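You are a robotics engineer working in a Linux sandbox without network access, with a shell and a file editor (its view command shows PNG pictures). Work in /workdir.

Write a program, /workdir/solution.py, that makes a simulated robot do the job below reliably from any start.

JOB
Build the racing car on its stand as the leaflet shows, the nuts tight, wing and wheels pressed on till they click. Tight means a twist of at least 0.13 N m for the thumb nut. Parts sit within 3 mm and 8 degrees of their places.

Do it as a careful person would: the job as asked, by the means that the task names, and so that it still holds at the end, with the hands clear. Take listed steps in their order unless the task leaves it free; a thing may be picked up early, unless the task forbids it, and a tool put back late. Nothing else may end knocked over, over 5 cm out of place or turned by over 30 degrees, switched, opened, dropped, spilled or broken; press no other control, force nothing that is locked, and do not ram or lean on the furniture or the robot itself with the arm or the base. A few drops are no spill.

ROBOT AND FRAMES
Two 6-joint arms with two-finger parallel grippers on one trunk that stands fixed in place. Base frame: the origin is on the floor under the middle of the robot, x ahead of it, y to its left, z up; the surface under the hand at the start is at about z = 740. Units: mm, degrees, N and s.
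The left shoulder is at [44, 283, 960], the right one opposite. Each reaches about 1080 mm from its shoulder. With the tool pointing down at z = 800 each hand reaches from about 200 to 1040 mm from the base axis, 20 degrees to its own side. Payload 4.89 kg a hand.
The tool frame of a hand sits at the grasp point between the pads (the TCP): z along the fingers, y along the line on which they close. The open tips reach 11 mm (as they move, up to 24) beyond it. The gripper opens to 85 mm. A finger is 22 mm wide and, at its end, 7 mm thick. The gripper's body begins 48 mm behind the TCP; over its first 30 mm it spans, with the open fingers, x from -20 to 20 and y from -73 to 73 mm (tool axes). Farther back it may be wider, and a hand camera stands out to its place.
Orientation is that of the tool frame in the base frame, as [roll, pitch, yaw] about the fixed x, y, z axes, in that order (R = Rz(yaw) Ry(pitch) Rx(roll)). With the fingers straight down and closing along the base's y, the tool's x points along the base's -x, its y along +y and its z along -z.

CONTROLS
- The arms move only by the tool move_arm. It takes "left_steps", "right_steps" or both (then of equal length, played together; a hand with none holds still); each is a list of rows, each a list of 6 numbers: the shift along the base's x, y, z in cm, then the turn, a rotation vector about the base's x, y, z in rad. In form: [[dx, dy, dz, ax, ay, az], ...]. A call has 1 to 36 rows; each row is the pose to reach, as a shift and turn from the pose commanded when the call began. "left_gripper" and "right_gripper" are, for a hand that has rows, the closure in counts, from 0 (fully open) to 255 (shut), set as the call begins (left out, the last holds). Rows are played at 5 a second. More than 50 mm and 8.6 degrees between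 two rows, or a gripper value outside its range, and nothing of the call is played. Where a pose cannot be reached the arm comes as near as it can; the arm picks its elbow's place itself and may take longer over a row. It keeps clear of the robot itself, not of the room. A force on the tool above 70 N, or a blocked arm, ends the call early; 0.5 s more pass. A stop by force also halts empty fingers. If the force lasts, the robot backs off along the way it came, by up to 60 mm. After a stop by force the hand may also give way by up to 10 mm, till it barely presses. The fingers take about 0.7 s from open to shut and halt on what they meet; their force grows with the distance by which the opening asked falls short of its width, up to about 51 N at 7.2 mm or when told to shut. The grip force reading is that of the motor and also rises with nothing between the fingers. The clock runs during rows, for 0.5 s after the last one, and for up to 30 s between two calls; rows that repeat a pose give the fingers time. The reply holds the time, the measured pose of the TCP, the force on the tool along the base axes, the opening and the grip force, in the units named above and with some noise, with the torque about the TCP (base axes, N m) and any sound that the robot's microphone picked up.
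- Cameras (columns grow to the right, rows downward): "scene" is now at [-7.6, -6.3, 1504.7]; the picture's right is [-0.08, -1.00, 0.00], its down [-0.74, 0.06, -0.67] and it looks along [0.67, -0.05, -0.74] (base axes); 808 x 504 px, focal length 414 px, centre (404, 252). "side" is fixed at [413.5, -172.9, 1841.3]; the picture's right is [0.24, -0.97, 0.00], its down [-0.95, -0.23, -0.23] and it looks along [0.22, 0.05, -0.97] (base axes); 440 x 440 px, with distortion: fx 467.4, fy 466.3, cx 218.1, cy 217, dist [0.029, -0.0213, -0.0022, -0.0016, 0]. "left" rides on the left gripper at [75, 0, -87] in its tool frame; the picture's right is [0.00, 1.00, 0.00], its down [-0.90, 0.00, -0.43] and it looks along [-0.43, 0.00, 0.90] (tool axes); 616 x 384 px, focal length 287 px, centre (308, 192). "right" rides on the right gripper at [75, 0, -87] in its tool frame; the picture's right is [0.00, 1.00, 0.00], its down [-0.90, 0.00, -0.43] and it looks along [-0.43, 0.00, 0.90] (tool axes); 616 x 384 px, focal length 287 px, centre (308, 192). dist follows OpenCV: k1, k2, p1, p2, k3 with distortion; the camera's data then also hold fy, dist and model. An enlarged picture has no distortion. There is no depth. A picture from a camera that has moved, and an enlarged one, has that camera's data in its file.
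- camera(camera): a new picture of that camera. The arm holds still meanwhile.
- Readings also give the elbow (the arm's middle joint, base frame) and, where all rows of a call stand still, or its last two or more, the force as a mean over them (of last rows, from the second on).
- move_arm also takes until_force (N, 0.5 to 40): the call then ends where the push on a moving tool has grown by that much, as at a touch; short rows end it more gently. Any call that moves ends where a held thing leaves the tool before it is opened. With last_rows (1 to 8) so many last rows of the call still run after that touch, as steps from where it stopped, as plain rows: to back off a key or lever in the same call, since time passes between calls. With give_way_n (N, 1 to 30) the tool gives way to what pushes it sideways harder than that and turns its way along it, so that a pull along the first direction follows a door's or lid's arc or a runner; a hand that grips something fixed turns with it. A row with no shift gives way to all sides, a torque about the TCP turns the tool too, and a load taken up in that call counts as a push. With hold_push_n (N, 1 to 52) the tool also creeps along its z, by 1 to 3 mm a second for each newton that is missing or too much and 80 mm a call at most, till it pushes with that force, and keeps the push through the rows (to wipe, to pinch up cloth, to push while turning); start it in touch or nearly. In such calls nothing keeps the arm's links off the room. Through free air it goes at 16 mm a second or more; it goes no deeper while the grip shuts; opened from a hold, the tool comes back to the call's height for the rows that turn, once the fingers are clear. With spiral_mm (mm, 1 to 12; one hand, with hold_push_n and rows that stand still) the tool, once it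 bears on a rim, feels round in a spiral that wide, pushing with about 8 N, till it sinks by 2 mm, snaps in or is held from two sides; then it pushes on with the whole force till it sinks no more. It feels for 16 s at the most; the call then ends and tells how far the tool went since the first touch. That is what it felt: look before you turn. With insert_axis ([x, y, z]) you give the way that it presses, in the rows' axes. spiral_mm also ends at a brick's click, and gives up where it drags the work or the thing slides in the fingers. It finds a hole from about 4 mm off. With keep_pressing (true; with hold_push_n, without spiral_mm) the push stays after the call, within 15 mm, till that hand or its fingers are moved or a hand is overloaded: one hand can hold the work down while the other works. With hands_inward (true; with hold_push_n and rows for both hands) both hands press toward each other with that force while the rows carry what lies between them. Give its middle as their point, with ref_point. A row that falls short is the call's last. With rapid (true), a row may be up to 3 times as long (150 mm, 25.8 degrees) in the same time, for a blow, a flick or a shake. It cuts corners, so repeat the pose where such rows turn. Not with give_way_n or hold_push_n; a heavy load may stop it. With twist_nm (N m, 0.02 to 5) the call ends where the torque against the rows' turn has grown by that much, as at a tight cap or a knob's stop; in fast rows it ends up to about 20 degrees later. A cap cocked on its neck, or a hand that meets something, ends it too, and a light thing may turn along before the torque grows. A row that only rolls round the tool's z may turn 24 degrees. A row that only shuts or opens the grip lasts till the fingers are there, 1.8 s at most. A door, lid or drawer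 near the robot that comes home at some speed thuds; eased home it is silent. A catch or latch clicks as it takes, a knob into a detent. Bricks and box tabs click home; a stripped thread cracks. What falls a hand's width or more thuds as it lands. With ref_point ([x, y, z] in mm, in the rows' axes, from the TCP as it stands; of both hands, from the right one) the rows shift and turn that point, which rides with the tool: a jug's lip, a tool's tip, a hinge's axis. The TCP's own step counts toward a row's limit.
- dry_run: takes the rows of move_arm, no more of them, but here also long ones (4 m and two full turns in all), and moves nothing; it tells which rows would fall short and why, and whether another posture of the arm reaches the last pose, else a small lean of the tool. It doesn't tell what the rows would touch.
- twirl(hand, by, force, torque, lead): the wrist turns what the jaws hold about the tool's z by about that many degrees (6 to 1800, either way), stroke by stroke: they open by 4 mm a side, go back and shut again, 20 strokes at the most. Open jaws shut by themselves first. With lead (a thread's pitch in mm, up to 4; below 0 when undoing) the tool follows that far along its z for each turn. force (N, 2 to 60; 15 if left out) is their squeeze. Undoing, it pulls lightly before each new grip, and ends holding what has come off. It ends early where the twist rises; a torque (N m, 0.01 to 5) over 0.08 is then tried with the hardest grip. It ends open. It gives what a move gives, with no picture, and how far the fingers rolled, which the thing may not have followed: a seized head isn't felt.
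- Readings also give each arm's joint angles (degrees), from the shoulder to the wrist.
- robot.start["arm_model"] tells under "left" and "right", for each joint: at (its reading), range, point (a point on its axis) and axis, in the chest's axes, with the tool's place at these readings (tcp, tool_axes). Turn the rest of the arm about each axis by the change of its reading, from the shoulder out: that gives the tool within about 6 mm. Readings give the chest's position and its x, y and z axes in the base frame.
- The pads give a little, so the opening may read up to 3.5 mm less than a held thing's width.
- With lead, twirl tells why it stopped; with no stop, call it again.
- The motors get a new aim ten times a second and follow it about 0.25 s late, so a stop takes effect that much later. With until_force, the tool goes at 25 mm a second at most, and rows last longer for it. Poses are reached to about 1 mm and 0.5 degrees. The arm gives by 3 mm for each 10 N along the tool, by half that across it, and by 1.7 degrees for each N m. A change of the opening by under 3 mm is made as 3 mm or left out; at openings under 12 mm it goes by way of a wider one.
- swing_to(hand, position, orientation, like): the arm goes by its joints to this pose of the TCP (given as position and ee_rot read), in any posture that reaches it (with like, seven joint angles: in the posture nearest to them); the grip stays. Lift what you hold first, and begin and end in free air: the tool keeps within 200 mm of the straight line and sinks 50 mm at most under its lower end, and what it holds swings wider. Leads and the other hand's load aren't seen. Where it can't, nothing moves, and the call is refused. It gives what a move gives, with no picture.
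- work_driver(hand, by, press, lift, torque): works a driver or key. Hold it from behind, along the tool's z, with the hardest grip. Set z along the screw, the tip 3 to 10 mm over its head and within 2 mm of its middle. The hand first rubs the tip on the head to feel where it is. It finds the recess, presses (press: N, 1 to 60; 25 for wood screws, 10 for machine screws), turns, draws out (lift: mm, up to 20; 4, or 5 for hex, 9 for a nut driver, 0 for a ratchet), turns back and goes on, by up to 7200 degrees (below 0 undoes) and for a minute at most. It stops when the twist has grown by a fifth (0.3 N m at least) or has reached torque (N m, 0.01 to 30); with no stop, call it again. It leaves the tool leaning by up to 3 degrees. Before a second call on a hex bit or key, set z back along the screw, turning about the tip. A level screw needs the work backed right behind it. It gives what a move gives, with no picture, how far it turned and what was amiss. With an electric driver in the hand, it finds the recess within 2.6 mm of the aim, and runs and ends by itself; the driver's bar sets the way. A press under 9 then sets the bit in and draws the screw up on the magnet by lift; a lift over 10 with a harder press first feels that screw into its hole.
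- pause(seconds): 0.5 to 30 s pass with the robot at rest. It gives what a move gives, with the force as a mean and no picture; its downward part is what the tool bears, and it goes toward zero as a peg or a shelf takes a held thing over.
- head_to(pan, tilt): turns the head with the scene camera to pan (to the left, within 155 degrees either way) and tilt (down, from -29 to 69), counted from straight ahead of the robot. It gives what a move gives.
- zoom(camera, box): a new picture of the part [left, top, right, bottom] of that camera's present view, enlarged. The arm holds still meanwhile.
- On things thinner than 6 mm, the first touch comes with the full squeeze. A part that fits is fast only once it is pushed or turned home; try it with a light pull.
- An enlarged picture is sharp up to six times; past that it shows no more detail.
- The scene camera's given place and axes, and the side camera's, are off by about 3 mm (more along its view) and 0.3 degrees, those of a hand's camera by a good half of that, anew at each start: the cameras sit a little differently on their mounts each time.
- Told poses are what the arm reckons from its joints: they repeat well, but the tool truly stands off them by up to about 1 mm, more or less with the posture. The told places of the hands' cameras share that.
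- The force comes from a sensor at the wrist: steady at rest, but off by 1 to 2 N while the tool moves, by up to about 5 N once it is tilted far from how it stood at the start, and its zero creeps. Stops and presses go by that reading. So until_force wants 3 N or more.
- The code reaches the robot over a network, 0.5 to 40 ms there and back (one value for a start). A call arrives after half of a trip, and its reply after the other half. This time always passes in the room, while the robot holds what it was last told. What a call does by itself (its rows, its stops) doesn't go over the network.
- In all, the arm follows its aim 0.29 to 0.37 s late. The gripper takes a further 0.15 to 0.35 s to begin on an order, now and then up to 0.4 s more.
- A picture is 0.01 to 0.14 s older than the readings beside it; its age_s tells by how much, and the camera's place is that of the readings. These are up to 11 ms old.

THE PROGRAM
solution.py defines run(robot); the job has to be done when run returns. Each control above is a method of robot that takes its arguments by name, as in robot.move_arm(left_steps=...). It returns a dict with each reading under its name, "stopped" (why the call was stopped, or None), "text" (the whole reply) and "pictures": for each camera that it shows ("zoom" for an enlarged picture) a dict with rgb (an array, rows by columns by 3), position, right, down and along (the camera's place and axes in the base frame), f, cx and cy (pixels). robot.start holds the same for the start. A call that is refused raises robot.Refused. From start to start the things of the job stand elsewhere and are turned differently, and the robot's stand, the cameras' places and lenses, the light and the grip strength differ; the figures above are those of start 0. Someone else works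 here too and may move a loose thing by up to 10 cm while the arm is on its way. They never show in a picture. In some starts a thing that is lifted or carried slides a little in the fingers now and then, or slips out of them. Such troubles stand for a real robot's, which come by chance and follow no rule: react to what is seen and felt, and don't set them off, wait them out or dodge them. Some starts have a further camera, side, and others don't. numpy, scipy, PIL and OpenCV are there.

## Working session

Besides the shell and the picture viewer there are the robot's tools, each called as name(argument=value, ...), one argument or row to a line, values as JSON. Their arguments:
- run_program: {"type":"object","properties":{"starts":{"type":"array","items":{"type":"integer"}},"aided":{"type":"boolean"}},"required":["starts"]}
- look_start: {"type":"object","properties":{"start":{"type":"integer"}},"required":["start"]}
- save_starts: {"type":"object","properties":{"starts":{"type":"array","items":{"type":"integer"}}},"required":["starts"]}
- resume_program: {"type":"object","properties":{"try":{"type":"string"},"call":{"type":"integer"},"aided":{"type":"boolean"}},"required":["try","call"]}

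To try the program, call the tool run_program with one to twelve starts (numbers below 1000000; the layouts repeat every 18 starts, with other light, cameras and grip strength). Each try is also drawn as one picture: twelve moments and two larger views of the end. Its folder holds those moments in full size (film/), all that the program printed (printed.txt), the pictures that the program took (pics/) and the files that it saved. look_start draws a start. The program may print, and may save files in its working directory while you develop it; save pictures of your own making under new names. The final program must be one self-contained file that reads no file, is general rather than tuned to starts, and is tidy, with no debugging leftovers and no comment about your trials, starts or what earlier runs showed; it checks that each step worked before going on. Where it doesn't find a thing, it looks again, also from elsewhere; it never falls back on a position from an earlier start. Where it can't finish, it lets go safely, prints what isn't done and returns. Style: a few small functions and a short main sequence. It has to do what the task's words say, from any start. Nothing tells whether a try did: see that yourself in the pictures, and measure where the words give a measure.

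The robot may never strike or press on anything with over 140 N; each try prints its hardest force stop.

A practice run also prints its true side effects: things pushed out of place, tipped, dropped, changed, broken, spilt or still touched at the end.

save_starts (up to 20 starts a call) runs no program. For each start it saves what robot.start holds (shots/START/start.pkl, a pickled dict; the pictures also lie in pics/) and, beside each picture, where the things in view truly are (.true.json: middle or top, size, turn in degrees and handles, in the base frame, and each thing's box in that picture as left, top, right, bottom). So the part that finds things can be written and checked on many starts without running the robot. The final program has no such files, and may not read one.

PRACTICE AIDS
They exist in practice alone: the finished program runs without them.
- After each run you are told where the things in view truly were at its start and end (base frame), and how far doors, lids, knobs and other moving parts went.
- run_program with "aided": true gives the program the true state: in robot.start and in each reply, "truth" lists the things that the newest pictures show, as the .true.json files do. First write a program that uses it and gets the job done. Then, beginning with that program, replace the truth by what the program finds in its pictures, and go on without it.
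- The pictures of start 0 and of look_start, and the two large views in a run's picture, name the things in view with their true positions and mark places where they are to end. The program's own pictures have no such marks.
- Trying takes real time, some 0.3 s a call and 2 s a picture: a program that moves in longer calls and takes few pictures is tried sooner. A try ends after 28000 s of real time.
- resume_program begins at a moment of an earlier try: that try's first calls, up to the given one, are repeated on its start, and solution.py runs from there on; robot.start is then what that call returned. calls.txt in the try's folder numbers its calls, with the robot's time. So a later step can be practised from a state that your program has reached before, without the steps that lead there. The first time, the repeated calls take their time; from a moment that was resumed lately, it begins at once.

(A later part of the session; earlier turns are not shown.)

run_program(
  starts=[9,14],
  aided=true,
)

```text
start 9: the program ran to its end; ended at 571 s after 164 calls; force stops 0; side effects: rc chassis is still touched; picture: runs/061_start9/film.png
truly, at the start (base frame, mm): car battery middle [634.0, 350.0, 751.0], turned -84.0 degrees; finned controller middle [666.0, -203.0, 751.0], turned 9.0 degrees; small receiver middle [722.0, -176.0, 749.0], turned -61.0 degrees; steering servo middle [559.0, -96.0, 757.0], turned 177.0 degrees; car motor middle [570.0, -3.0, 753.0], turned -84.0 degrees; battery strap middle [775.0, 267.0, 747.0], turned -154.0 degrees; front bumper middle [577.0, -286.0, 748.0], turned -22.0 degrees; aerial tube middle [699.0, -279.0, 808.0], turned -77.0 degrees; racing wheel middle [586.0, 262.0, 776.0], turned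 -1.0 degrees; racing wheel middle [586.0, 194.0, 776.0], turned 180.0 degrees; racing wheel middle [670.0, 261.0, 776.0], turned -1.0 degrees; racing wheel middle [670.0, 193.0, 776.0], turned 180.0 degrees; thumb nut middle [649.0, -76.0, 746.0], turned -154.0 degrees; thumb nut middle [845.0, -260.0, 746.0], turned -74.0 degrees; rear wing middle [767.0, -83.0, 750.0], turned -24.0 degrees; wheel board middle [627.0, 228.0, 746.0], turned -91.0 degrees
truly, at the end (base frame, mm): car battery middle [634.0, 350.0, 751.0], turned -84.0 degrees; finned controller middle [666.0, -203.0, 751.0], turned 9.0 degrees; small receiver middle [722.0, -176.0, 749.0], turned -61.0 degrees; steering servo middle [559.0, -96.0, 757.0], turned 177.0 degrees; car motor middle [570.0, -3.0, 753.0], turned -84.0 degrees; battery strap middle [775.0, 267.0, 747.0], turned -154.0 degrees; front bumper middle [592.0, 9.0, 791.0], turned -88.0 degrees; aerial tube middle [699.0, -279.0, 808.0], turned -77.0 degrees; racing wheel middle [586.0, 262.0, 776.0], turned -1.0 degrees; racing wheel middle [586.0, 194.0, 776.0], turned 180.0 degrees; racing wheel middle [670.0, 261.0, 776.0], turned -1.0 degrees; racing wheel middle [670.0, 193.0, 776.0], turned 180.0 degrees; thumb nut middle [649.0, -76.0, 746.0], turned -154.0 degrees; thumb nut middle [845.0, -260.0, 746.0], turned -74.0 degrees; rear wing middle [767.0, -83.0, 750.0], turned -24.0 degrees; car chassis middle [716.0, 10.0, 811.0], turned -90.0 degrees
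truly, parts that move: brown mailer right front ear turns from 90 (shut) to 0 (open) degrees: -0 at the start, -0 to -0 on the way, -0 at the end

start 14: the program ran to its end; ended at 524 s after 157 calls; force stops 0; side effects: rc chassis is still touched; picture: runs/061_start14/film.png
truly, at the start (base frame, mm): car battery middle [431.0, 100.0, 751.0], turned 78.0 degrees; finned controller middle [670.0, -144.0, 751.0], turned 67.0 degrees; small receiver middle [717.0, -286.0, 749.0], turned -79.0 degrees; steering servo middle [830.0, -146.0, 757.0], turned -137.0 degrees; car motor middle [491.0, -78.0, 753.0], turned 100.0 degrees; battery strap middle [805.0, 114.0, 747.0], turned 89.0 degrees; front bumper middle [559.0, 35.0, 748.0], turned -163.0 degrees; aerial tube middle [791.0, -332.0, 808.0], turned -63.0 degrees; racing wheel middle [710.0, 249.0, 776.0], turned 8.0 degrees; racing wheel middle [719.0, 181.0, 776.0], turned -172.0 degrees; racing wheel middle [793.0, 260.0, 776.0], turned 8.0 degrees; racing wheel middle [802.0, 193.0, 776.0], turned -172.0 degrees; thumb nut middle [622.0, -111.0, 746.0], turned 124.0 degrees; thumb nut middle [666.0, -247.0, 746.0], turned 36.0 degrees; rear wing middle [955.0, -341.0, 750.0], turned 66.0 degrees; wheel board middle [755.0, 220.0, 746.0], turned -82.0 degrees
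truly, at the end (base frame, mm): car battery middle [431.0, 100.0, 751.0], turned 78.0 degrees; finned controller middle [670.0, -144.0, 751.0], turned 67.0 degrees; small receiver middle [717.0, -286.0, 749.0], turned -79.0 degrees; steering servo middle [830.0, -146.0, 757.0], turned -137.0 degrees; car motor middle [491.0, -78.0, 753.0], turned 100.0 degrees; battery strap middle [805.0, 114.0, 747.0], turned 89.0 degrees; front bumper middle [597.0, -48.0, 798.0], turned 91.0 degrees; aerial tube middle [791.0, -332.0, 808.0], turned -63.0 degrees; racing wheel middle [710.0, 249.0, 776.0], turned 8.0 degrees; racing wheel middle [719.0, 181.0, 776.0], turned -172.0 degrees; racing wheel middle [793.0, 260.0, 776.0], turned 8.0 degrees; racing wheel middle [802.0, 193.0, 776.0], turned -172.0 degrees; thumb nut middle [622.0, -111.0, 746.0], turned 124.0 degrees; thumb nut middle [666.0, -247.0, 746.0], turned 36.0 degrees; rear wing middle [955.0, -341.0, 750.0], turned 66.0 degrees; car chassis middle [718.0, -40.0, 811.0], turned -89.0 degrees
truly, parts that move: brown mailer right front ear turns from 90 (shut) to 0 (open) degrees: -0 at the start, -0 to -0 on the way, -0 at the end
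```

```bash
cd /workdir/dev && for s in 9 14; do echo == $s; grep 'block\|WEDGE\|END\|TROUB' ../runs/061_start$s/log.txt | cut -c1-150 | sed 's/  */ /g; s/, /,/g; s/-12\([0-9]\)/\1/g; s/-19//g'; done
```

```text
== 9
[74 139s] block 0 L True [-1.3 0.6 0.9] [[5,-1,-20,-2],[5,-1,,0],[5,0,-20,0],[4,0,-20,0]]
[80 168s] block 1 R True [-1. 0.3 -0.2] [[4,0,-20,2],[4,0,,2],[4,0,,2],[4,0,-20,2]]
[86 197s] block 2 M True [-0.8 0.8 0.2] [[4,-1,-20,0],[5,-1,,0],[5,-1,,0],[4,-1,-20,0]]
[92 226s] block 3 E True [-0.3 1.3 -0.2] [[4,-2,-20,-1],[4,-2,-20,0],[4,-1,-20,0],[4,-1,-20,0]]
[98 255s] block 4 M True [ 0.1 1.3 -0.5] [[4,-1,,0],[4,-1,,0],[5,-1,,0],[4,-1,,0]]
[104 283s] block 5 M True [-1.1 1.3 0.3] [[4,-1,-20,0],[4,-1,-20,0],[4,-1,,0],[4,-1,-20,0]]
[110 312s] block 6 L True [-1. 1. -0.1] [[4,-1,-20,-2],[4,-1,,-2],[5,-1,-20,-2],[5,-1,-20,-2]]
[116 340s] block 7 L True [-0.8 0.9 0.3] [[4,-1,,-2],[4,-1,-20,-2],[4,-1,-20,-2],[5,-1,-20,-2]]
[122 369s] block 8 L True [-0.4 0.8 0. ] [[5,-1,-20,-2],[5,-1,,-2],[5,-1,-20,-2],[5,-1,-20,-2]]
[128 398s] block 9 L True [-0.1 0.9 -0.3] [[5,-1,,-2],[5,-1,-20,-2],[5,-1,-20,-2],[4,-1,-20,-1]]
[134 427s] block 10 E True [ 0.2 1.7 -0.5] [[4,-2,-20,-1],[5,-2,-20,-1],[5,-1,-20,-1],[5,-1,-20,-1]]
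[140 456s] block 11 M True [-1.8 2.2 0.5] [[4,-1,-20,0],[4,-1,-20,0],[4,-1,-20,0],[4,-1,,0]]
[146 485s] block 12 L True [-0.3 0.9 -0.1] [[4,-1,-20,-2],[4,-2,-20,-1],[5,0,-20,-1],[4,0,-20,-1]]
[152 513s] block 13 E True [ 0.2 1.8 -0.6] [[4,-1,-20,-1],[4,-1,-20,-1],[5,-1,-20,0],[4,-1,-20,0]]
[158 542s] block 14 L True [ 0.1 1.2 -0.9] [[5,-2,-20,-2],[5,-1,-20,-1],[4,-1,-20,-1],[5,-1,-20,-2]]
[164 571s] block 15 R True [-0.8 1.4 -0.8] [[4,-1,-20,2],[4,-1,,2],[4,-1,-20,2],[4,-1,-20,2]]
[164 571s] END real 1036 cpu 11
== 14
[75 140s] block 0 L True [-1.8 0.1 0.2] [[5,0,-20,-2],[5,0,,-2],[4,0,,-2],[5,0,-20,-1]]
[81 168s] block 1 R True [-1.8 0.3 -0.3] [[4,0,-20,2],[4,0,,2],[4,0,,2],[5,-1,-20,2]]
[87 196s] block 2 M True [-1.8 0.2 -0.6] [[4,-1,,0],[4,-1,,0],[5,-1,-20,0],[4,-1,-20,0]]
[93 225s] block 3 E True [0.9 0.2 0.1] [[4,-2,-20,0],[4,-2,-20,0],[5,-1,-20,0],[5,-1,-20,0]]
[99 254s] block 4 R True [-0.8 0.3 -0.1] [[5,-1,-20,2],[5,-1,,2],[4,-1,,2],[4,-1,-20,2]]
[105 283s] block 5 M True [-1.6 0.8 -0.3] [[4,-1,-20,0],[4,-1,-20,0],[4,-1,-20,0],[4,-1,,0]]
[111 311s] block 6 M True [-1.7 1.1 0.4] [[4,-1,,0],[4,-1,-20,0],[4,-1,-20,0],[5,-1,-20,0]]
[117 340s] block 7 M True [-1.1 0.1 -0.1] [[4,-1,,0],[4,-1,,0],[4,-1,,1],[4,-1,-20,0]]
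[123 368s] block 8 E True [-0.5 1.9 0.4] [[4,-2,-20,0],[4,-2,-20,0],[5,-2,-20,0],[4,-2,,0]]
[129 397s] block 9 M True [-0.6 -0.1 -0.3] [[4,-2,,0],[4,-2,-20,0],[4,-2,-20,0],[5,-2,-20,0]]
[135 426s] block 10 L True [-1.3 -0.1 0.1] [[5,-2,-20,-2],[5,-2,-20,-2],[5,-2,-20,-2],[5,-1,,-1]]
[141 454s] block 11 E True [-1. 0.9 -0.6] [[5,-2,,-1],[5,-2,,-1],[5,-2,,-1],[5,-2,,-1]]
[147 483s] block 12 L True [-0.6 1.3 -0.6] [[4,-2,-20,-2],[4,-2,-20,-2],[4,-2,-20,-2],[4,-2,-20,-2]]
[153 511s] block 13 R False [-0.8 0.4 0.3] [[4,-2,-20,2],[4,-2,,1],[5,-2,-20,1],[5,-2,-20,1]]
[157 524s] WEDGE R still [1,-8,-13,0]
[157 524s] END real 933 cpu 11
```

```bash
cd /workdir; ls; ls src dev; wc -l src/*; ls runs | tail -20
```

```text
dev
pics
runs
shots
solution.py
src
start0
dev:
ba.py
build.py
cal.pkl
cal2.pkl
calls.py
dimfit.py
e1.py
e2.py
fit_chassis.py
fit_parts.py
hold_045_start36.pkl
hold_045_start43.pkl
hold_045_start50.pkl
hold_045_start53.pkl
jumps.py
lg.sh
lg2.sh
lib.py
mont.py
own.py
pic.py
rec.pkl
replay.py
slips.py
snap.py
sub.py
t1.py
t2.py
t3.py
t4.py
t5.py
t6.py
t7.py
t8.py
t9.py
t_all.py
t_bat.py
t_cal.py
t_car.py
t_car2.py
t_car3.py
t_car4.py
t_chassis.py
t_det.py
t_det2.py
t_fing.py
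t_flip.py
t_flipseat.py
t_hold.py
t_hold2.py
t_ins.py
t_jump.py
t_lay.py
t_leaf.py
t_mc.py
t_over.py
t_plan.py
t_rec.py
t_show.py
t_slide.py
t_wide.py
tcalls.py
tr.py
wrap.py
x1.py
x2.py
x3.py
x4.py
x5.py
x6.py
xbump.py
xc.py
xcreep.py
xdrag.py
xdrop.py
xhaz.py
xhaz2.py
xlib.py
xprobe.py
xstep.py
xtumble.py

src:
a_geometry.py
b_models.py
c_vision.py
d_motion.py
e_parts.py
f_bench.py
g_finding.py
h_steps.py
  176 src/a_geometry.py
  114 src/b_models.py
  325 src/c_vision.py
  177 src/d_motion.py
  133 src/e_parts.py
  326 src/f_bench.py
  255 src/g_finding.py
  447 src/h_steps.py
 1953 total
054_start101
054_start102
055_start110
055_start111
056_start3
056_start8
057_start112
057_start113
057_start114
057_start115
057_start116
057_start117
058_start0
059_start115
060_start13
060_start14
060_start3
060_start9
061_start14
061_start9
```

```bash
cd /workdir; cat src/h_steps.py
```

```text
# ---------------------------------------------------------------- taking and putting

def lies_as_known(bench, hand, thing):
    """Takes a last look before a grasp and corrects the thing's pose; False if it has moved or gone."""
    kind = thing.kind
    view, = hand.look(around(thing.middle, kind.model.reach + 15))
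    view = view.behind(bench.blockers(thing))
    if len(view.visible(kind.model, thing.pose)) < 0.4 * len(view.behind([]).visible(kind.model, thing.pose)):
        return True
    score, pose = verdict([view], kind.model, kind.colour, thing.pose)
    distance, angle = apart(pose, thing.pose)
    if score < 0.62 * kind.plain or distance > 3.5 or angle > 6:
        return False
    thing.pose = pose
    return True


def pick(bench, thing, grasp):
    """Takes a thing, from where it lies or from the other hand, and draws it clear."""
    hand, giver, planned = grasp.hand, bench.other(grasp.hand), thing.pose
    bench.handled.add(thing.kind)
    bench.failed.append(grasp.tool)
    travel(bench, hand, grasp.way_out, grasp.width + 8)
    thing.sure = giver.load is thing or lies_as_known(bench, hand, thing)
    if not thing.sure:
        raise Trouble(f"the {thing.kind.name} is no longer where it was")
    motion = thing.pose @ inverse(planned)
    hand.way_out, hand.width = motion @ grasp.way_out, grasp.width
    hand.move(hand.way_out)
    blocked = hand.feel(motion @ grasp.tool, 6, 4) and apart(hand.pose, motion @ grasp.tool)[0] > 2
    if not blocked:
        hand.grip(0)
    if blocked or not hand.holds():
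        thing.sure = False
        hand.grip(grasp.width + 8)
        raise Trouble(f"the fingers missed the {thing.kind.name}")
    bench.failed.pop()
    hand.load, hand.hold = thing, grasp.hold @ shift(*(inverse(motion @ grasp.tool) @ hand.pose)[:3, 3] * (1, 0, 1))
    if giver.load is thing:
        let_go(bench, giver)
        park(bench, giver)
    elif thing is not bench.car:
        bench.fixtures += thing.holder()
        bench.loose.remove(thing)
    hand.draw_back()


def withdraw(bench, hand, opening):
    """Sets the fingers to an opening and draws them back from among things."""
    leave = way_out(hand, hand.aim, opening, bench.obstacles(hand))
    hand.load, hand.way_out = None, shift(z=55) @ hand.aim if leave is None else leave
    hand.grip(opening)
    hand.draw_back()


def let_go(bench, hand):
    hand.load.pose = hand.carried().pose
    withdraw(bench, hand, max(hand.opening, hand.width + 4))


def put_down(bench, hand, goal):
    """Stands the hand's load on the table."""
    thing = hand.load
    travel(bench, hand, shift(z=30) @ goal @ hand.hold)
    sight_load(hand, hand.look(None))
    hand.way_out = hand.aim
    hand.move(shift(z=5) @ goal @ hand.hold)
    hand.feel(shift(z=-1.5) @ goal @ hand.hold, 3, 1)
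    bench.leave(thing)
    let_go(bench, hand)
    thing.pose = goal


def plan_move(bench, thing):
    """A grasp that takes a thing to a free spot on the table, the right way up or nearer to that; or None."""
    kind = thing.kind
    rests = sorted((rest for rest, _ in kind.rests[bool(kind.holder):]), key=kind.tumbled)
    better = [rest for rest in rests if kind.tumbled(rest) < kind.tumbled(thing.pose) - 30]
    ways = [way for rest in better for way in (rest, *kind.leaning(rest))]
    same = max(rests, key=lambda rest: max((rest @ twin)[2, :3] @ thing.pose[2, :3] for twin in kind.twins))
    goals = chain(free_spots(bench, kind, ways, 16) if ways else [], free_spots(bench, kind, [same], 32))
    return plan_grasp(bench, thing, goals, [hand for hand in bench.hands if not hand.load])


def set_aside(bench, thing):
    """Moves a thing to a free spot; returns False if it cannot be got at."""
    for hand in bench.hands:
        park(bench, hand)
    grasp = plan_move(bench, thing)
    if grasp:
        pick(bench, thing, grasp)
        put_down(bench, grasp.hand, grasp.goal)
    return bool(grasp)


def drag(bench, thing):
    """Draws a thing into the open under the shut finger tips; returns False if even they do not get at it."""
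    plan = plan_drag(bench, thing)
    if plan:
        hand, way_in, tool, move = plan
        travel(bench, hand, way_in, 0)
        hand.way_out = hand.aim
        if not hand.feel(tool, 5, 4):
            hand.feel(shift(z=-7) @ tool, 4, 1)
        bench.handled.add(thing.kind)
        thing.pose, thing.sure = move @ thing.pose, False
        play(bench.robot, {hand: hand.line(move @ hand.aim, 4)}, hold_push_n=6)
        hand.aim = hand.pose
        hand.move(shift(z=4) @ hand.aim)
        withdraw(bench, hand, 0)
    return bool(plan)


def hand_over(bench, thing, seat, takers):
    """Has one hand take a tumbled thing and the other take it from there; returns that grasp, or None."""
    for hand in bench.hands:
        park(bench, hand)
    spots = free_spots(bench, thing.kind, [thing.kind.rests[-1][0]], 1)
    for spot, hand in product(spots, sorted(takers, key=lambda hand: hand.sign * thing.middle[1])):
        if grasps := plan_handover(bench, thing, bench.place(thing.kind, seat), hand, (*spot[:2, 3], TABLE + 120)):
            first, second = grasps
            pick(bench, thing, first)
            travel(bench, first.hand, first.goal @ first.hand.hold)
            sight_load(first.hand, first.hand.look(None))
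            first.hand.move(first.goal @ first.hand.hold)
            thing.pose = first.goal
            pick(bench, thing, second)
            return second
    return None


def fetch(bench, kind, seat):
    """Takes a part in a grip with which it can go into its seat; returns the hand and the seat, turned to suit."""
    hands = [hand for hand in bench.hands if not hand.load and (kind is not wheel or hand.sign * seat[1, 3] > 0)]
    for _ in range(6):
        things = sorted(search(bench, kind), key=lambda thing: -hands[0].sign * thing.middle[1])
        for thing in things:
            if grasp := plan_grasp(bench, thing, [bench.place(kind, seat)], hands, seated=True):
                pick(bench, thing, grasp)
                return grasp.hand, inverse(bench.car.pose) @ grasp.goal
        if kind.tumbled(things[0].pose) > 30 and (grasp := hand_over(bench, things[0], seat, hands)):
            return grasp.hand, inverse(bench.car.pose) @ grasp.goal
        neighbours = [other for other in bench.loose if other not in things and other.kind is not aerial
                      and collide(other.kind.model, other.pose, kind.model, things[0].pose, 45)]
        if not any(set_aside(bench, thing) for thing in (*things, *neighbours)) and not drag(bench, things[0]):
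            break
    raise Trouble(f"the {kind.name} cannot be got at")


def off_seat(bench, hand, seat):
    """How far the hand's load stands out of its seat, and its offset to the side."""
    kind = hand.load.kind
    offset = (inverse(bench.place(kind, seat)) @ hand.carried().pose)[:3, 3]
    return -offset @ kind.inward, offset - offset @ kind.inward * np.array(kind.inward)


def insert(bench, hand, seat):
    """Leads the hand's load into its seat. Where it meets the rim, it feels round the spot at which it got deepest."""
    kind = hand.load.kind
    way, across = bench.place(kind, seat)[:3, :3] @ kind.inward, np.linalg.svd([kind.inward])[2][1:].T
    travel(bench, hand, outward(kind, bench.place(kind, seat), kind.travel + 12) @ hand.hold)
    hand.way_out = hand.aim
    centre, least, misses = np.zeros(3), kind.travel - 1.5, 0
    for _ in range(30):
        sight_car(bench, hand, None, around(hand.carried().middle, kind.model.reach + 12))
        if bench.strapped() and bench.misplaced(25, 2.5):
            raise Trouble("the car stands askew")
        hand.idle_force = hand.force
        aside = centre + 0.35 * np.sqrt(misses) * across @ (np.cos(2.4 * misses), np.sin(2.4 * misses))
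        hand.bring(outward(kind, bench.place(kind, seat), kind.travel + 2.5) @ shift(*aside), way)
        hand.feel(shift(*way * (off_seat(bench, hand, seat)[0] - kind.short + 0.3)) @ hand.aim, kind.push, 1)
        left, aside = off_seat(bench, hand, seat)
        if left < kind.short + 2:
            return
        centre, least, misses = (aside, left, 0) if left < least - 0.4 else (centre, least, misses + 1)
        hand.move(shift(*way * (left - kind.travel - 8)) @ hand.aim, 4)
    raise Trouble(f"the {kind.name} does not go in")


# ---------------------------------------------------------------- fastening

def screw_down(bench, hand, seat):
    """Turns the nut that the hand holds down its stud; returns whether it got tight."""
    centred = shift(z=3.5 + tip(hand.width)) @ turn("z", heading(hand.hold) + 180) @ DOWN
    distance, angle = apart(hand.hold, centred)
    if distance > 1.2 or angle > 2.5:
        hand.grip(hand.width + 6)
        play(bench.robot, {hand: [outward(nut, bench.car.pose @ seat, nut.short) @ centred] * 3})
    upright, rolled = outward(nut, bench.car.pose @ seat, 1.5) @ centred, 0
    for _ in range(9):
        reply = bench.robot.twirl(hand=hand.side, by=720, force=15, torque=0.22, lead=0.7)
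        hand.read(reply)
        hand.aim, rolled = hand.pose, rolled + reply["fingers rolled"]
        if reply["stopped"] and "twist" not in reply["stopped"]:
            break
        if reply["stopped"] and rolled > 1400:
            return True
        play(bench.robot, {hand: [upright] * 2})
    return False


def brace(bench, helper, kind, seat):
    """Sets a hand's shut fingers on the car to hold it down against a push on this seat; returns the way they push.

    The front gearbox balances a push on the wing. The strap's rib keeps the car between the cheeks of its stand, which
    take a push on a wheel.
    """
    lean = turn("x", -22 * helper.sign)
    if kind is wing:
        spot = shift(-97, 0, 67.4) @ lean @ DOWN @ shift(0, -7.5 * helper.sign)
    else:
        spot = shift(-14 - 0.16 * seat[0, 3], 24, 79.5) @ lean @ turn("z", -90 * helper.sign) @ DOWN @ shift(-10)
    touch = bench.car.pose @ spot @ shift(z=-tip(0))
    way = -UP if kind is wing else touch[:3, 2]
    travel(bench, helper, shift(*-60 * way) @ touch, 0)
    helper.way_out = helper.aim
    if helper.feel(shift(*-6 * way) @ touch, 5, 4):
        raise Trouble(f"the {helper.side} hand met something over the car")
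    helper.look()
    helper.idle_force = helper.force
    helper.feel(shift(*0.5 * way) @ touch, 3, 1)
    return way


def push_with(bench, ways, force, stride=2):
    """Moves both hands by as much as their arms give, so that each pushes along its way with this force alone."""
    paths = {}
    for hand, way in ways.items():
        lacking, along = force * way + hand.force - hand.idle_force, hand.aim[:3, 2]
        step = 0.15 * (lacking + along * (along @ lacking))
        paths[hand] = [shift(*step - way * max(step @ way - stride, 0)) @ hand.aim] * 3
    play(bench.robot, paths)


def press_home(bench, hand, seat):
    """Presses the hand's load on till it clicks, while the other hand pushes as hard to keep the car on its stand.

    The two pushes on either end of the car for the wing have to rise and fall in step, or it tips.
    """
    kind, helper = hand.load.kind, bench.other(hand)
    ways = {hand: (bench.car.pose @ seat)[:3, :3] @ kind.inward, helper: brace(bench, helper, kind, seat)}
    helper.clicked, starts = False, {each: each.pose for each in ways}
    for force in (4, 4, 5, *range(6, 58, 3)) if kind is wing else (10, 19, 28, 37, 46, 54, 54):
        push_with(bench, ways, force, 2 if kind is wing else 4)
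        strayed = any(apart(each.pose, starts[each])[0] > 9 for each in ways)
        if helper.clicked or strayed:
            break
    home = helper.clicked or not strayed and off_seat(bench, hand, seat)[0] < 2
    if home and kind is wheel:
        play(bench.robot, {hand: [hand.pose] * 5}, hand.width + 4)
    else:
        for share in (1, 0.5, *[0] * 8):
            push_with(bench, ways, share * force * (not strayed))
            if all(np.linalg.norm(each.force - each.idle_force) < 2.2 for each in ways):
                break
    play(bench.robot, {helper: [helper.pose, *[shift(*-5 * ways[helper]) @ helper.pose] * 2]})
    if not home:
        raise Trouble(f"the {kind.name} does not click home")


def shows_seated(bench, kind, seat, views, least):
    """Whether the views show a part in its seat, with at least this score."""
    place = bench.car.pose @ seat
    views = [view.behind(shape for shape in view.blockers if shape[0] is not kind.model) for view in views]
    near, far = (verdict(views, kind.model, kind.colour, place, spread)
                 for spread in ((0.5, 0.5, 3, 3, 3, 2), (3, 5, 3, 3, 3, 6)))
    score, pose = far if far[0] > near[0] + 0.12 else near
    move, spin = gap(place, pose)
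    tilt = np.degrees(np.linalg.norm(np.cross(spin, place[:3, :3] @ kind.inward)))
    return score > least and np.linalg.norm(move) < 3 and tilt < 6 and way_round(views, kind.model, pose) is pose


def sits(bench, kind, seat, hand=None):
    """Whether a part is seen in its seat: from where the hand is, or else from the two best sides."""
    thing = Thing(kind, bench.car.pose @ seat)
    if hand is None:
        hand, tool = viewpoint(bench, thing)
        travel(bench, hand, tool, WIDEST)
    _, close = sight_car(bench, hand, None, around(thing.middle, kind.model.reach + 15))
    if shows_seated(bench, kind, seat, [close], 0.4):
        return True
    first = look_at(bench, thing)
    return shows_seated(bench, kind, seat, [first, look_at(bench, thing, [first])], 0.3)


def fit(bench, kind, seat):
    """Does one step of the leaflet, as far as it is still to do, and checks it."""
    hand, tight = None, True
    inspect(bench)
    if not bench.occupied(seat):
        if bench.strapped() and bench.misplaced(1.2 if kind is bumper else 12, 1.6):
            straighten(bench, 1.2)
        hand, seat = fetch(bench, kind, seat)
        insert(bench, hand, seat)
        if kind.snaps:
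            press_home(bench, hand, seat)
        if kind is nut:
            tight = screw_down(bench, hand, seat)
        bench.fitted.append((kind, seat))
        let_go(bench, hand)
        bench.other(hand).draw_back()
    if not sits(bench, *bench.fitted[-1], hand):
        bench.fitted.pop()
        raise Trouble(f"the {kind.name} does not sit in its place")
    if not tight:
        raise Hopeless("the thumb nut does not get tight")


def straighten(bench, slack):
    """Sets the car back by its strap's rib to where it stood, if the work has shifted it by more than the slack."""
    hand, hold = bench.hands[1], shift(-14, 24, 71 + tip(11.6)) @ DOWN
    inspect(bench)
    for _ in range(5):
        travel(bench, hand, shift(z=60) @ bench.car.pose @ hold, 22)
        sight_car(bench, hand, None)
        if not bench.misplaced(slack, 1.4):
            return
        hand.way_out = hand.aim
        if not hand.feel(bench.car.pose @ hold, 5, 4):
            hand.grip(0)
            lift = shift(z=4 * bench.misplaced(np.inf, 1.2))
            hand.move(lift @ hand.aim, 1)
            hand.move(lift @ bench.stand @ hold, 1)
            hand.move(bench.stand @ hold, 1)
            bench.car.pose, hand.way_out = bench.stand, shift(z=60) @ hand.aim
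            hand.grip(22)
        hand.draw_back()
    raise Trouble("the car does not sit straight on its stand")


def fallen(bench, thing):
    """The pose in which a thing comes to rest if it falls straight down."""
    shapes = bench.shapes()
    while thing.bottom > TABLE + 1 and not any(collide(thing.kind.model, thing.pose, *shape, -1) for shape in shapes):
        thing.pose = shift(z=-1.5) @ thing.pose
    return thing.pose


def recover(bench):
    """After a mishap, brings both hands clear and empty."""
    for hand in bench.hands:
        if hand.load and not hand.holds():
            hand.load.pose = fallen(bench, hand.carried())
            bench.leave(hand.load)
            hand.load = None
        elif hand.load:
            bench.tried.append((hand.load.kind, hand))
    for hand in sorted(bench.hands, key=lambda hand: hand.load is not None):
        hand.draw_back()
        if hand.load:
            kind = hand.load.kind
            rests = [rest for rest, _ in kind.rests[bool(kind.holder):]]
            spots = free_spots(bench, kind, chain(rests, *map(kind.leaning, rests)), 16)
            goals = (arrival(hand, kind, hand.hold, hand.width, spot, bench.obstacles(hand), False) for spot in spots)
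            goal = next((goal for goal in goals if goal is not None), None)
            if goal is None:
                raise Trouble(f"there is no room to put the {kind.name} down")
            put_down(bench, hand, goal)


def persist(bench, job, *details):
    """Does a job. After a mishap it tidies up and begins again; after several it doubts where the parts lie."""
    for attempt in range(8):
        try:
            if attempt:
                recover(bench)
            if attempt in (2, 5):
                for thing in bench.loose:
                    thing.sure = False
            return job(bench, *details)
        except (Trouble, bench.robot.Refused, ValueError, IndexError, cv2.error) as trouble:
            reason = str(trouble)
            print(f"Setback: {reason}.")
    raise Hopeless(reason)


def crowding(bench):
    """The loose things under the car's place or right beside it."""
    return [thing for thing in bench.loose
            if collide(thing.kind.model, thing.pose, CHASSIS, shift(z=-40) @ bench.stand, 20)]


def clear_stand(bench):
    """Finds all parts, and lifts the chassis off if some lie so far under it that no hand gets at them."""
    inspect(bench)
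    if bench.car.holder():
        complete = survey(bench, 4)
        for hand in bench.hands:
            park(bench, hand)
        if complete and all(plan_move(bench, thing) for thing in crowding(bench)):
            return
        if not set_aside(bench, bench.car):
            raise Trouble("the chassis cannot be lifted")
    survey(bench)
    while any(set_aside(bench, thing) for thing in crowding(bench)):
        inspect(bench)


def seat_chassis(bench):
    """Puts the chassis on its stand, unless it sits there."""
    inspect(bench)
    for slack, angle in ((5, 1.5), (5, 1.5), (12, 2.5), (12, 2.5)):
        if not bench.misplaced(slack, angle):
            return
        grasp = plan_grasp(bench, bench.car, [bench.stand], bench.hands, seated=True)
        if not grasp:
            break
        pick(bench, bench.car, grasp)
        insert(bench, grasp.hand, np.eye(4))
        let_go(bench, grasp.hand)
        sight_car(bench, grasp.hand, None)
    raise Trouble("the chassis cannot be set on its stand")


def unseated(bench):
    """Looks the whole car over; gives the steps whose parts are no longer in their seats."""
    first = look_at(bench, bench.car)
    views = first, look_at(bench, bench.car, [first])
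    doubtful = [step for step in bench.fitted if not any(shows_seated(bench, *step, [view], 0.45) for view in views)]
    return [step for step in doubtful if not sits(bench, *step)]


def stand_back(bench):
    recover(bench)
    for hand in bench.hands:
        park(bench, hand)


def run(robot):
    bench, steps = Bench(robot), list(STEPS)
    try:
        persist(bench, find_car)
        persist(bench, clear_stand)
        persist(bench, seat_chassis)
        while steps:
            persist(bench, fit, *steps[0])
            steps.pop(0)
        persist(bench, straighten, 2.2)
        if steps := persist(bench, unseated):
            raise Hopeless("not every part has stayed in its place")
        print("The car is built.")
    except Hopeless as reason:
        print(f"Stopped because {reason}. Not done: {', '.join(kind.name for kind, _ in steps) or 'centring the car'}.")
    with suppress(Hopeless):
        persist(bench, stand_back)
```

```bash
cd /workdir; cat src/a_geometry.py src/b_models.py
```

```text
"""Builds the racing car on its stand, step by step as its leaflet shows.

Poses are 4x4 matrices; units are mm, degrees and N. Every thing is modelled as a few convex solids. The same
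models serve to find things by colour, to measure their poses by their edges, and to keep the hands clear of them.
"""
from contextlib import suppress
from dataclasses import dataclass
from functools import cache, cached_property
from itertools import chain, islice, product

import cv2
import numpy as np
from scipy.spatial.transform import Rotation


# ---------------------------------------------------------------- poses and solids

def shift(x=0.0, y=0.0, z=0.0):
    pose = np.eye(4)
    pose[:3, 3] = x, y, z
    return pose


def turn(axes, angles):
    pose = np.eye(4)
    pose[:3, :3] = Rotation.from_euler(axes, angles, degrees=True).as_matrix()
    return pose


def nudge(step):
    """The pose of a shift and a rotation vector (rad)."""
    pose = shift(*step[:3])
    pose[:3, :3] = Rotation.from_rotvec(step[3:]).as_matrix()
    return pose


def inverse(pose):
    return np.linalg.inv(pose)


def apply(pose, points):
    return np.asarray(points, float) @ pose[:3, :3].T + pose[:3, 3]


def heading(pose):
    return np.degrees(np.arctan2(pose[1, 0], pose[0, 0]))


def gap(a, b):
    """The shift and the rotation vector that lead from pose a to pose b."""
    return b[:3, 3] - a[:3, 3], Rotation.from_matrix(b[:3, :3] @ a[:3, :3].T).as_rotvec()


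def apart(a, b):
    """The distance and the angle between two poses."""
    move, spin = gap(a, b)
    return np.linalg.norm(move), np.degrees(np.linalg.norm(spin))


def unit(vectors):
    return vectors / np.maximum(np.linalg.norm(vectors, axis=-1, keepdims=True), 1e-9)


class Solid:
    """A convex outline swept along an axis. With low == high it is a mark on a face that looks along `facing`."""

    def __init__(self, outline, low, high, axis="z", colour=None, edges=True, facing=1):
        outline = np.array(outline, float)
        self.outline = outline[cv2.convexHull(outline.astype(np.float32), returnPoints=False).ravel()]
        self.low, self.high = sorted((low, high))
        self.roll, self.colour, self.edges, self.facing = ("xyz".index(axis) + 1) % 3, colour, edges, facing
        sides = np.roll(self.outline, -1, 0) - self.outline
        self.lengths = np.linalg.norm(sides, axis=1)
        self.along = self.place(unit(sides), 0)
        self.outward = self.place(unit(sides[:, ::-1] * [1, -1]), 0)
        self.up = self.place(np.zeros((1, 2)), 1)[0]
        self.corners = np.vstack([self.place(self.outline, self.low), self.place(self.outline, self.high)])
        self.least, self.most = self.corners.min(0), self.corners.max(0)

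    def place(self, flat, height):
        return np.roll(np.c_[flat, np.broadcast_to(height, len(flat))], self.roll, axis=1)

    def beyond(self, other, eye):
        """Whether it lies on a side of another solid that is turned away from the eye."""
        return ((self.least > other.most - 0.01) & (eye < self.least)
                | (self.most < other.least + 0.01) & (eye > self.most)).any()

    def planes(self):
        normals = np.vstack([self.outward, self.up, -self.up])
        return np.c_[normals, (normals @ self.corners.T).max(1)]

    def edge_samples(self, spacing):
        """Rows of a point, the edge's direction, the normals of both faces, and whether the edge is sharp."""
        rows, flat = [], self.low == self.high
        ends = np.cumsum(self.lengths)
        count = max(int(ends[-1] / spacing), 12)
        for run in (np.arange(count) + 0.5) * ends[-1] / count:
            i = np.searchsorted(ends, run)
            foot = self.corners[i] + self.along[i] * (run - ends[i] + self.lengths[i])
            if flat:
                rows.append([*foot, *self.along[i], *self.up * self.facing, *self.up * self.facing, 1])
            else:
                rows.append([*foot, *self.along[i], *self.outward[i], *-self.up, 1])
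                rows.append([*foot + self.up * (self.high - self.low), *self.along[i], *self.outward[i], *self.up, 1])
        for i, rise in product(range(len(ends)), np.arange(spacing / 2, self.high - self.low, spacing)):
            a, b = self.outward[i - 1], self.outward[i]
            rows.append([*self.corners[i] + self.up * rise, *self.up, *a, *b, a @ b < 0.75])
        return rows


def rounded(u0, u1, v0, v1, radius, steps=4):
    arc = np.linspace(0, np.pi / 2, steps + 1)
    middles = ((u1 - radius, v1 - radius), (u0 + radius, v1 - radius), (u0 + radius, v0 + radius),
               (u1 - radius, v0 + radius))
    points = [(u + radius * np.cos(a + k * np.pi / 2), v + radius * np.sin(a + k * np.pi / 2))
              for k, (u, v) in enumerate(middles) for a in arc]
    return np.unique(np.round(points, 3), axis=0)


def box(x0, x1, y0, y1, z0, z1, colour=None, radius=0.0, **options):
    return Solid(rounded(*sorted((x0, x1)), *sorted((y0, y1)), radius), z0, z1, "z", colour, **options)


def rod(axis, u, v, radius, low, high, colour=None, **options):
    """A cylinder; u and v are the two coordinates that follow its axis in the order x, y, z."""
    outline = rounded(u - radius, u + radius, v - radius, v + radius, radius, 4 if radius < 6 else 7)
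    return Solid(outline, low, high, axis, colour, **options)


class Model:
    """The shape of a thing in its own frame; its main body comes first."""

    def __init__(self, *solids, spacing=1.5):
        self.solids, self.spacing = solids, spacing
        self.bodies = [s for s in solids if s.high > s.low]
        planes = [s.planes() for s in self.bodies]
        self.planes = np.vstack(planes).astype(np.float32)
        self.first = np.cumsum([0] + [len(p) for p in planes[:-1]])
        self.corners = np.vstack([s.corners for s in self.bodies])
        self.low, self.high = self.corners.min(0), self.corners.max(0)
        self.middle, self.reach = (self.low + self.high) / 2, np.linalg.norm(self.high - self.low) / 2

    @cached_property
    def edges(self):
        return np.array([row for s in self.solids if s.edges for row in s.edge_samples(self.spacing)])

    @cached_property
    def points(self):
        return np.vstack([self.corners[::2], [row[:3] for s in self.bodies for row in s.edge_samples(7)]])

    def distance(self, points):
        """How far points lie outside the model at least; below zero inside."""
        heights = points.astype(np.float32) @ self.planes[:, :3].T - self.planes[:, 3]
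        return np.maximum.reduceat(heights, self.first, axis=1).min(1)

    def hides(self, eye, points):
        """Which points lie behind the model as seen from the eye."""
        rays = (points - eye).astype(np.float32)
        slope = rays @ self.planes[:, :3].T + np.float32(1e-6)
        cross = (self.planes[:, 3] - 0.05 - self.planes[:, :3] @ eye).astype(np.float32) / slope
        enter = np.maximum.reduceat(np.where(slope < 0, cross, 0), self.first, axis=1)
        leave = np.minimum.reduceat(np.where(slope > 0, cross, 1), self.first, axis=1)
        return ((np.minimum(leave, 1) - enter) * np.linalg.norm(rays, axis=1)[:, None] > 0.3).any(1)


def collide(one, pose_one, other, pose_other, margin):
    """Whether two models come nearer to each other than the margin."""
    if np.linalg.norm(apply(pose_one, one.middle) - apply(pose_other, other.middle)) > one.reach + other.reach + margin:
        return False
    relative = inverse(pose_other) @ pose_one
    for source, target, pose in ((one, other, relative), (other, one, inverse(relative))):
        points = apply(pose, source.points)
        points = points[((points > target.low - margin) & (points < target.high + margin)).all(1)]
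        if len(points) and target.distance(points).min() < margin:
            return True
    return False


# ---------------------------------------------------------------- the kit

BOTH = (-1, 1)


def pocket(x, y, half_x, half_y, top):
    """A walled recess on the deck for a part of this half length and half width."""
    a, b = half_x + 0.45, half_y + 0.45
    rims = [box(x - a - w, x + a + w, y - b - w, y + b + w, z, z) for w, z in
            ((3.1, top), (3.1, 43), (0, 43), (0, top - 1.15))]
    ends = [box(x + s * (a + 0.1), x + s * (a + 3), y - b - 3, y + b + 3, 43, top - 1.15, edges=False) for s in BOTH]
    sides = [box(x - a, x + a, y + s * (b + 0.1), y + s * (b + 3), 43, top - 1.15, edges=False) for s in BOTH]
    return rims + ends + sides


def labels(x0, x1, half_y, z0, z1, colour):
    """Patches of a colour on both sides of a part."""
    return [Solid(rounded(z0, z1, x0, x1, 0), s * half_y, s * half_y, "y", colour, facing=s) for s in BOTH]


def axle_unit(s):
    """Gearbox, tower, hubs, shock absorbers and axles at the front (-1) or the rear (1)."""
    solids = [box(s * 88.3, s * 111.4, -17.6, 17.6, 43, 67.4, "dark", 2),
              box(s * 91.1, s * 108.8, -49.8, 49.8, 43, 47.1, "dark", 1),
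              box(s * 111.8, s * 114.3, -30.8, 30.8, 63.5, 87.4, "dark"),
              box(s * 97, s * 103, -47, 47, 53, 65, edges=False)]
    for t in BOTH:
        solids += [box(s * 93, s * 106.9, t * 46.5, t * 55.4, 44.1, 66.6, "dark", 2),
                   Solid([(t * y, z) for y, z in ((23.4, 78.8), (28.6, 81.2), (42.6, 51.2), (37.4, 48.8))],
                         s * 104, s * 111, "x", edges=False),
                   rod("y", 55.9, s * 100, 3, t * 55.4, t * 70.5), rod("z", s * 100.1, t * 11, 1.65, 67.7, 67.7)]
    return solids


# The chassis's frame lies on the table under the middle of the stand, with x towards the car's rear.
STUDS = ((-73, 24), (45, 24))
CHASSIS = Model(
    box(-87.8, 87.8, -45.6, 45.6, 40, 43, "dark", 3), box(-136.7, -87.8, -22.8, 22.8, 40, 43, "dark", 2),
    box(87.8, 114, -22.8, 22.8, 40, 43, edges=False), box(114.2, 129.8, -29, 29, 86.5, 89.8, "dark", 1),
    *pocket(-14, 24, 48, 17, 49.8), *pocket(-56, -25, 17, 8, 49.8), *pocket(-12, -25, 15, 11, 49.8),
    *pocket(28, -25, 15, 13, 49.8), *pocket(70, 0, 13, 22, 55.8), *axle_unit(-1), *axle_unit(1),
    rod("z", 69, -37, 6.45, 43, 58.6), *[rod("z", x, y, 4.1, 43, 64.9) for x, y in STUDS],
    *[rod("z", x, y, 1.95, 64.9, 76) for x, y in STUDS], *[rod("z", 124, s * 22, 2.75, 89.8, 100) for s in BOTH],
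    *[rod("z", -128, s * 15, 2.75, 43, 66) for s in BOTH], spacing=2.5)
STAND = Model(box(-64.3, 64.3, -48, 48, 0, 8), box(-50.5, 50.5, -38, 38, 8, 40), box(-35, 35, -54.5, 54.5, 28, 42.5))
LEAFLET = Model(Solid([(0, 180), (265, 325), (265, 327), (0, 374)], -210, 210, "y", "white"), spacing=8)
RACK = Model(box(-38, 38, -24, 42, -36, -22))
BLOCK = Model(rod("z", 0, 0, 27, -8, 2), rod("z", 0, 0, 9, 2, 14))

# A part's frame has the chassis's axes once the part is in place.
CONTROLLER = Model(box(-14.95, 14.95, -12.9, 12.9, 0, 14, "dark", 1.5),
                   *[box(-13.65, 13.65, k * 3.84 - 0.9, k * 3.84 + 0.9, 14, 22.75, "red") for k in range(-3, 4)])
RECEIVER = Model(box(-14.85, 14.85, -10.85, 10.85, 0, 18.45, "yellow", 1.5),
                 box(8.5, 13.6, -8.55, 8.55, 18.75, 18.75, "dark"), box(-12, 5.1, -8.55, 8.55, 18.5, 18.5, "white"))
SERVO = Model(box(-16.95, 16.95, -7.9, 7.9, 0, 27.5, "purple", 1.5), rod("z", -8, 0, 5.3, 27.5, 31, "dark"),
              box(-22.9, -2.9, -3.1, 3.1, 31, 33.3, "white", 2.8), *labels(-12.1, 12.1, 7.9, 10.9, 22, "metal"))
MOTOR = Model(rod("y", 13, 0, 13.05, -13.8, 13.8, "green"), rod("y", 13, 0, 4.2, -22, 22),
              *[rod("y", 13, 0, 12.9, s * 13.8, s * 20.65, "metal") for s in BOTH])
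BATTERY = Model(box(-47.8, 47.8, -16.85, 16.85, 0, 21.9, "white", 2),
                *[box(s * 7.4, s * 36.6, -16.85, 16.85, 21.9, 21.9, "blue") for s in BOTH],
                *labels(-36.6, -7.4, 16.85, 1.5, 21.9, "blue"), *labels(7.4, 36.6, 16.85, 1.5, 21.9, "blue"))
STRAP = Model(box(-66, 66, -8, 8, 0, 3.2, "orange", 3), box(-21.8, 21.8, -5.8, 5.8, 3.2, 14.5, "orange", 1.5),
              *[rod("z", s * 59, 0, 2.55, 3.2, 3.2) for s in BOTH])
NUT = Model(rod("z", 0, 0, 9.2, 2.9, 12.9, "yellow"),
            *[rod("z", 0, 0, 9.2, z, z, "brass", edges=False) for z in (2.9, 12.9)], rod("z", 0, 0, 6, 0, 2.9, "brass"),
            rod("z", 0, 0, 2.1, 12.95, 12.95), rod("z", 0, 0, 2.1, -0.05, -0.05, facing=-1), spacing=1.0)
AERIAL = Model(rod("z", 0, 0, 2.7, 0, 16), rod("z", 0, 0, 4.45, 16, 33, "dark"), rod("z", 0, 0, 3, 33, 36, edges=False),
               rod("z", 0, 0, 1.85, 36, 112.5, "pink"), rod("z", 0, 0, 2.1, 112.5, 120, "dark"))
WING = Model(box(-17, 15, -52, 52, 0, 4, "white"), box(-14.8, 14.7, -4.85, 4.85, 4, 16, "white", 1),
             Solid([(0, 15), (4, 15), (12, 27.6), (9, 27.6)], -52, 52, "y", "white"),
             *[Solid([(0, -17), (7.2, -17), (20.1, 6.1), (20.1, 29), (0, 29)], s * 52, s * 55, "y", "red")
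               for s in BOTH], *[rod("z", 0, s * 22, 3.1, 4, 4) for s in BOTH])
BUMPER = Model(box(-10, 10, -46, 46, 0, 16.35, "grey", 9), *[rod("z", 0, s * 15, 3.2, 16.4, 16.4) for s in BOTH])
WHEEL = Model(rod("y", 0, 0, 27.7, -10.3, 10.3, "dark"), rod("y", 0, 0, 25.9, -11.9, 11.9, "dark"),
              rod("y", 0, 0, 18.9, -11.95, -11.95, "yellow", facing=-1), rod("y", 0, 0, 18.9, 11.95, 11.95, "dark"))


# ---------------------------------------------------------------- the gripper

WIDEST = 85.2
CAMERA = shift(75, 0, -87) @ turn("zy", (90, -25.5))
# The camera's case, the plug and the wrist, with room to spare.
BULK = Model(box(40, 102, -24, 24, -125, -76), box(-58, -30, -21, 21, -127, -77), rod("z", 0, 0, 44, -305, -96))


def tip(opening):
    """How far the finger tips reach beyond the tool's origin."""
    return np.sqrt(57.5 ** 2 - (opening / 2 - 5.5) ** 2) - 33


@cache
def gripper(opening):
    inner, end, shut = opening / 2, tip(opening), 1 - opening / WIDEST
    knuckle = (70 - 8 * shut ** 2, -92 + 25 * shut)
    solids = [Solid([(-20, -48), (20, -48), (43, -80), (43, -100), (-43, -100), (-43, -80)], -20, 20, "x"),
              rod("z", 0, 0, 38, -205, -98), box(-54, -30, -17, 17, -123, -81), box(30, 70, -6, 6, -127, -100)]
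    for s in BOTH:
        links = [(inner, end - 38), (inner + 13, end - 37), (inner + 31, end - 44), (knuckle[0] + 1, knuckle[1] + 4),
                 (knuckle[0] - 5, knuckle[1] - 5), (14, -86), (8, -80)]
        solids += [box(-11, 11, s * inner, s * (inner + 7.5), end - 37.5, end),
                   box(-7.5, 7.5, s * (inner + 7), s * (inner + 13.5), end - 40, end - 6),
                   Solid([(s * y, z) for y, z in links], -17, 17, "x")]
    return Model(*solids)


def pads(opening):
    """The edges of both finger tips that the hand's camera sees."""
    inner, end = opening / 2, tip(opening)
    face = [(end - 37.5, -11), (end - 37.5, 11), *rounded(end - 20, end, -11, 11, 3.6)]
    flanks = [rounded(*sorted((s * (inner + 1.45), s * (inner + 6.65))), end - 37.45, end - 3.6, 0) for s in BOTH]
    return Model(*[Solid(face, s * inner, s * (inner + 1.45), "y") for s in BOTH],
                 *[Solid(flank, 11, 11, "x") for flank in flanks], spacing=0.7)
```

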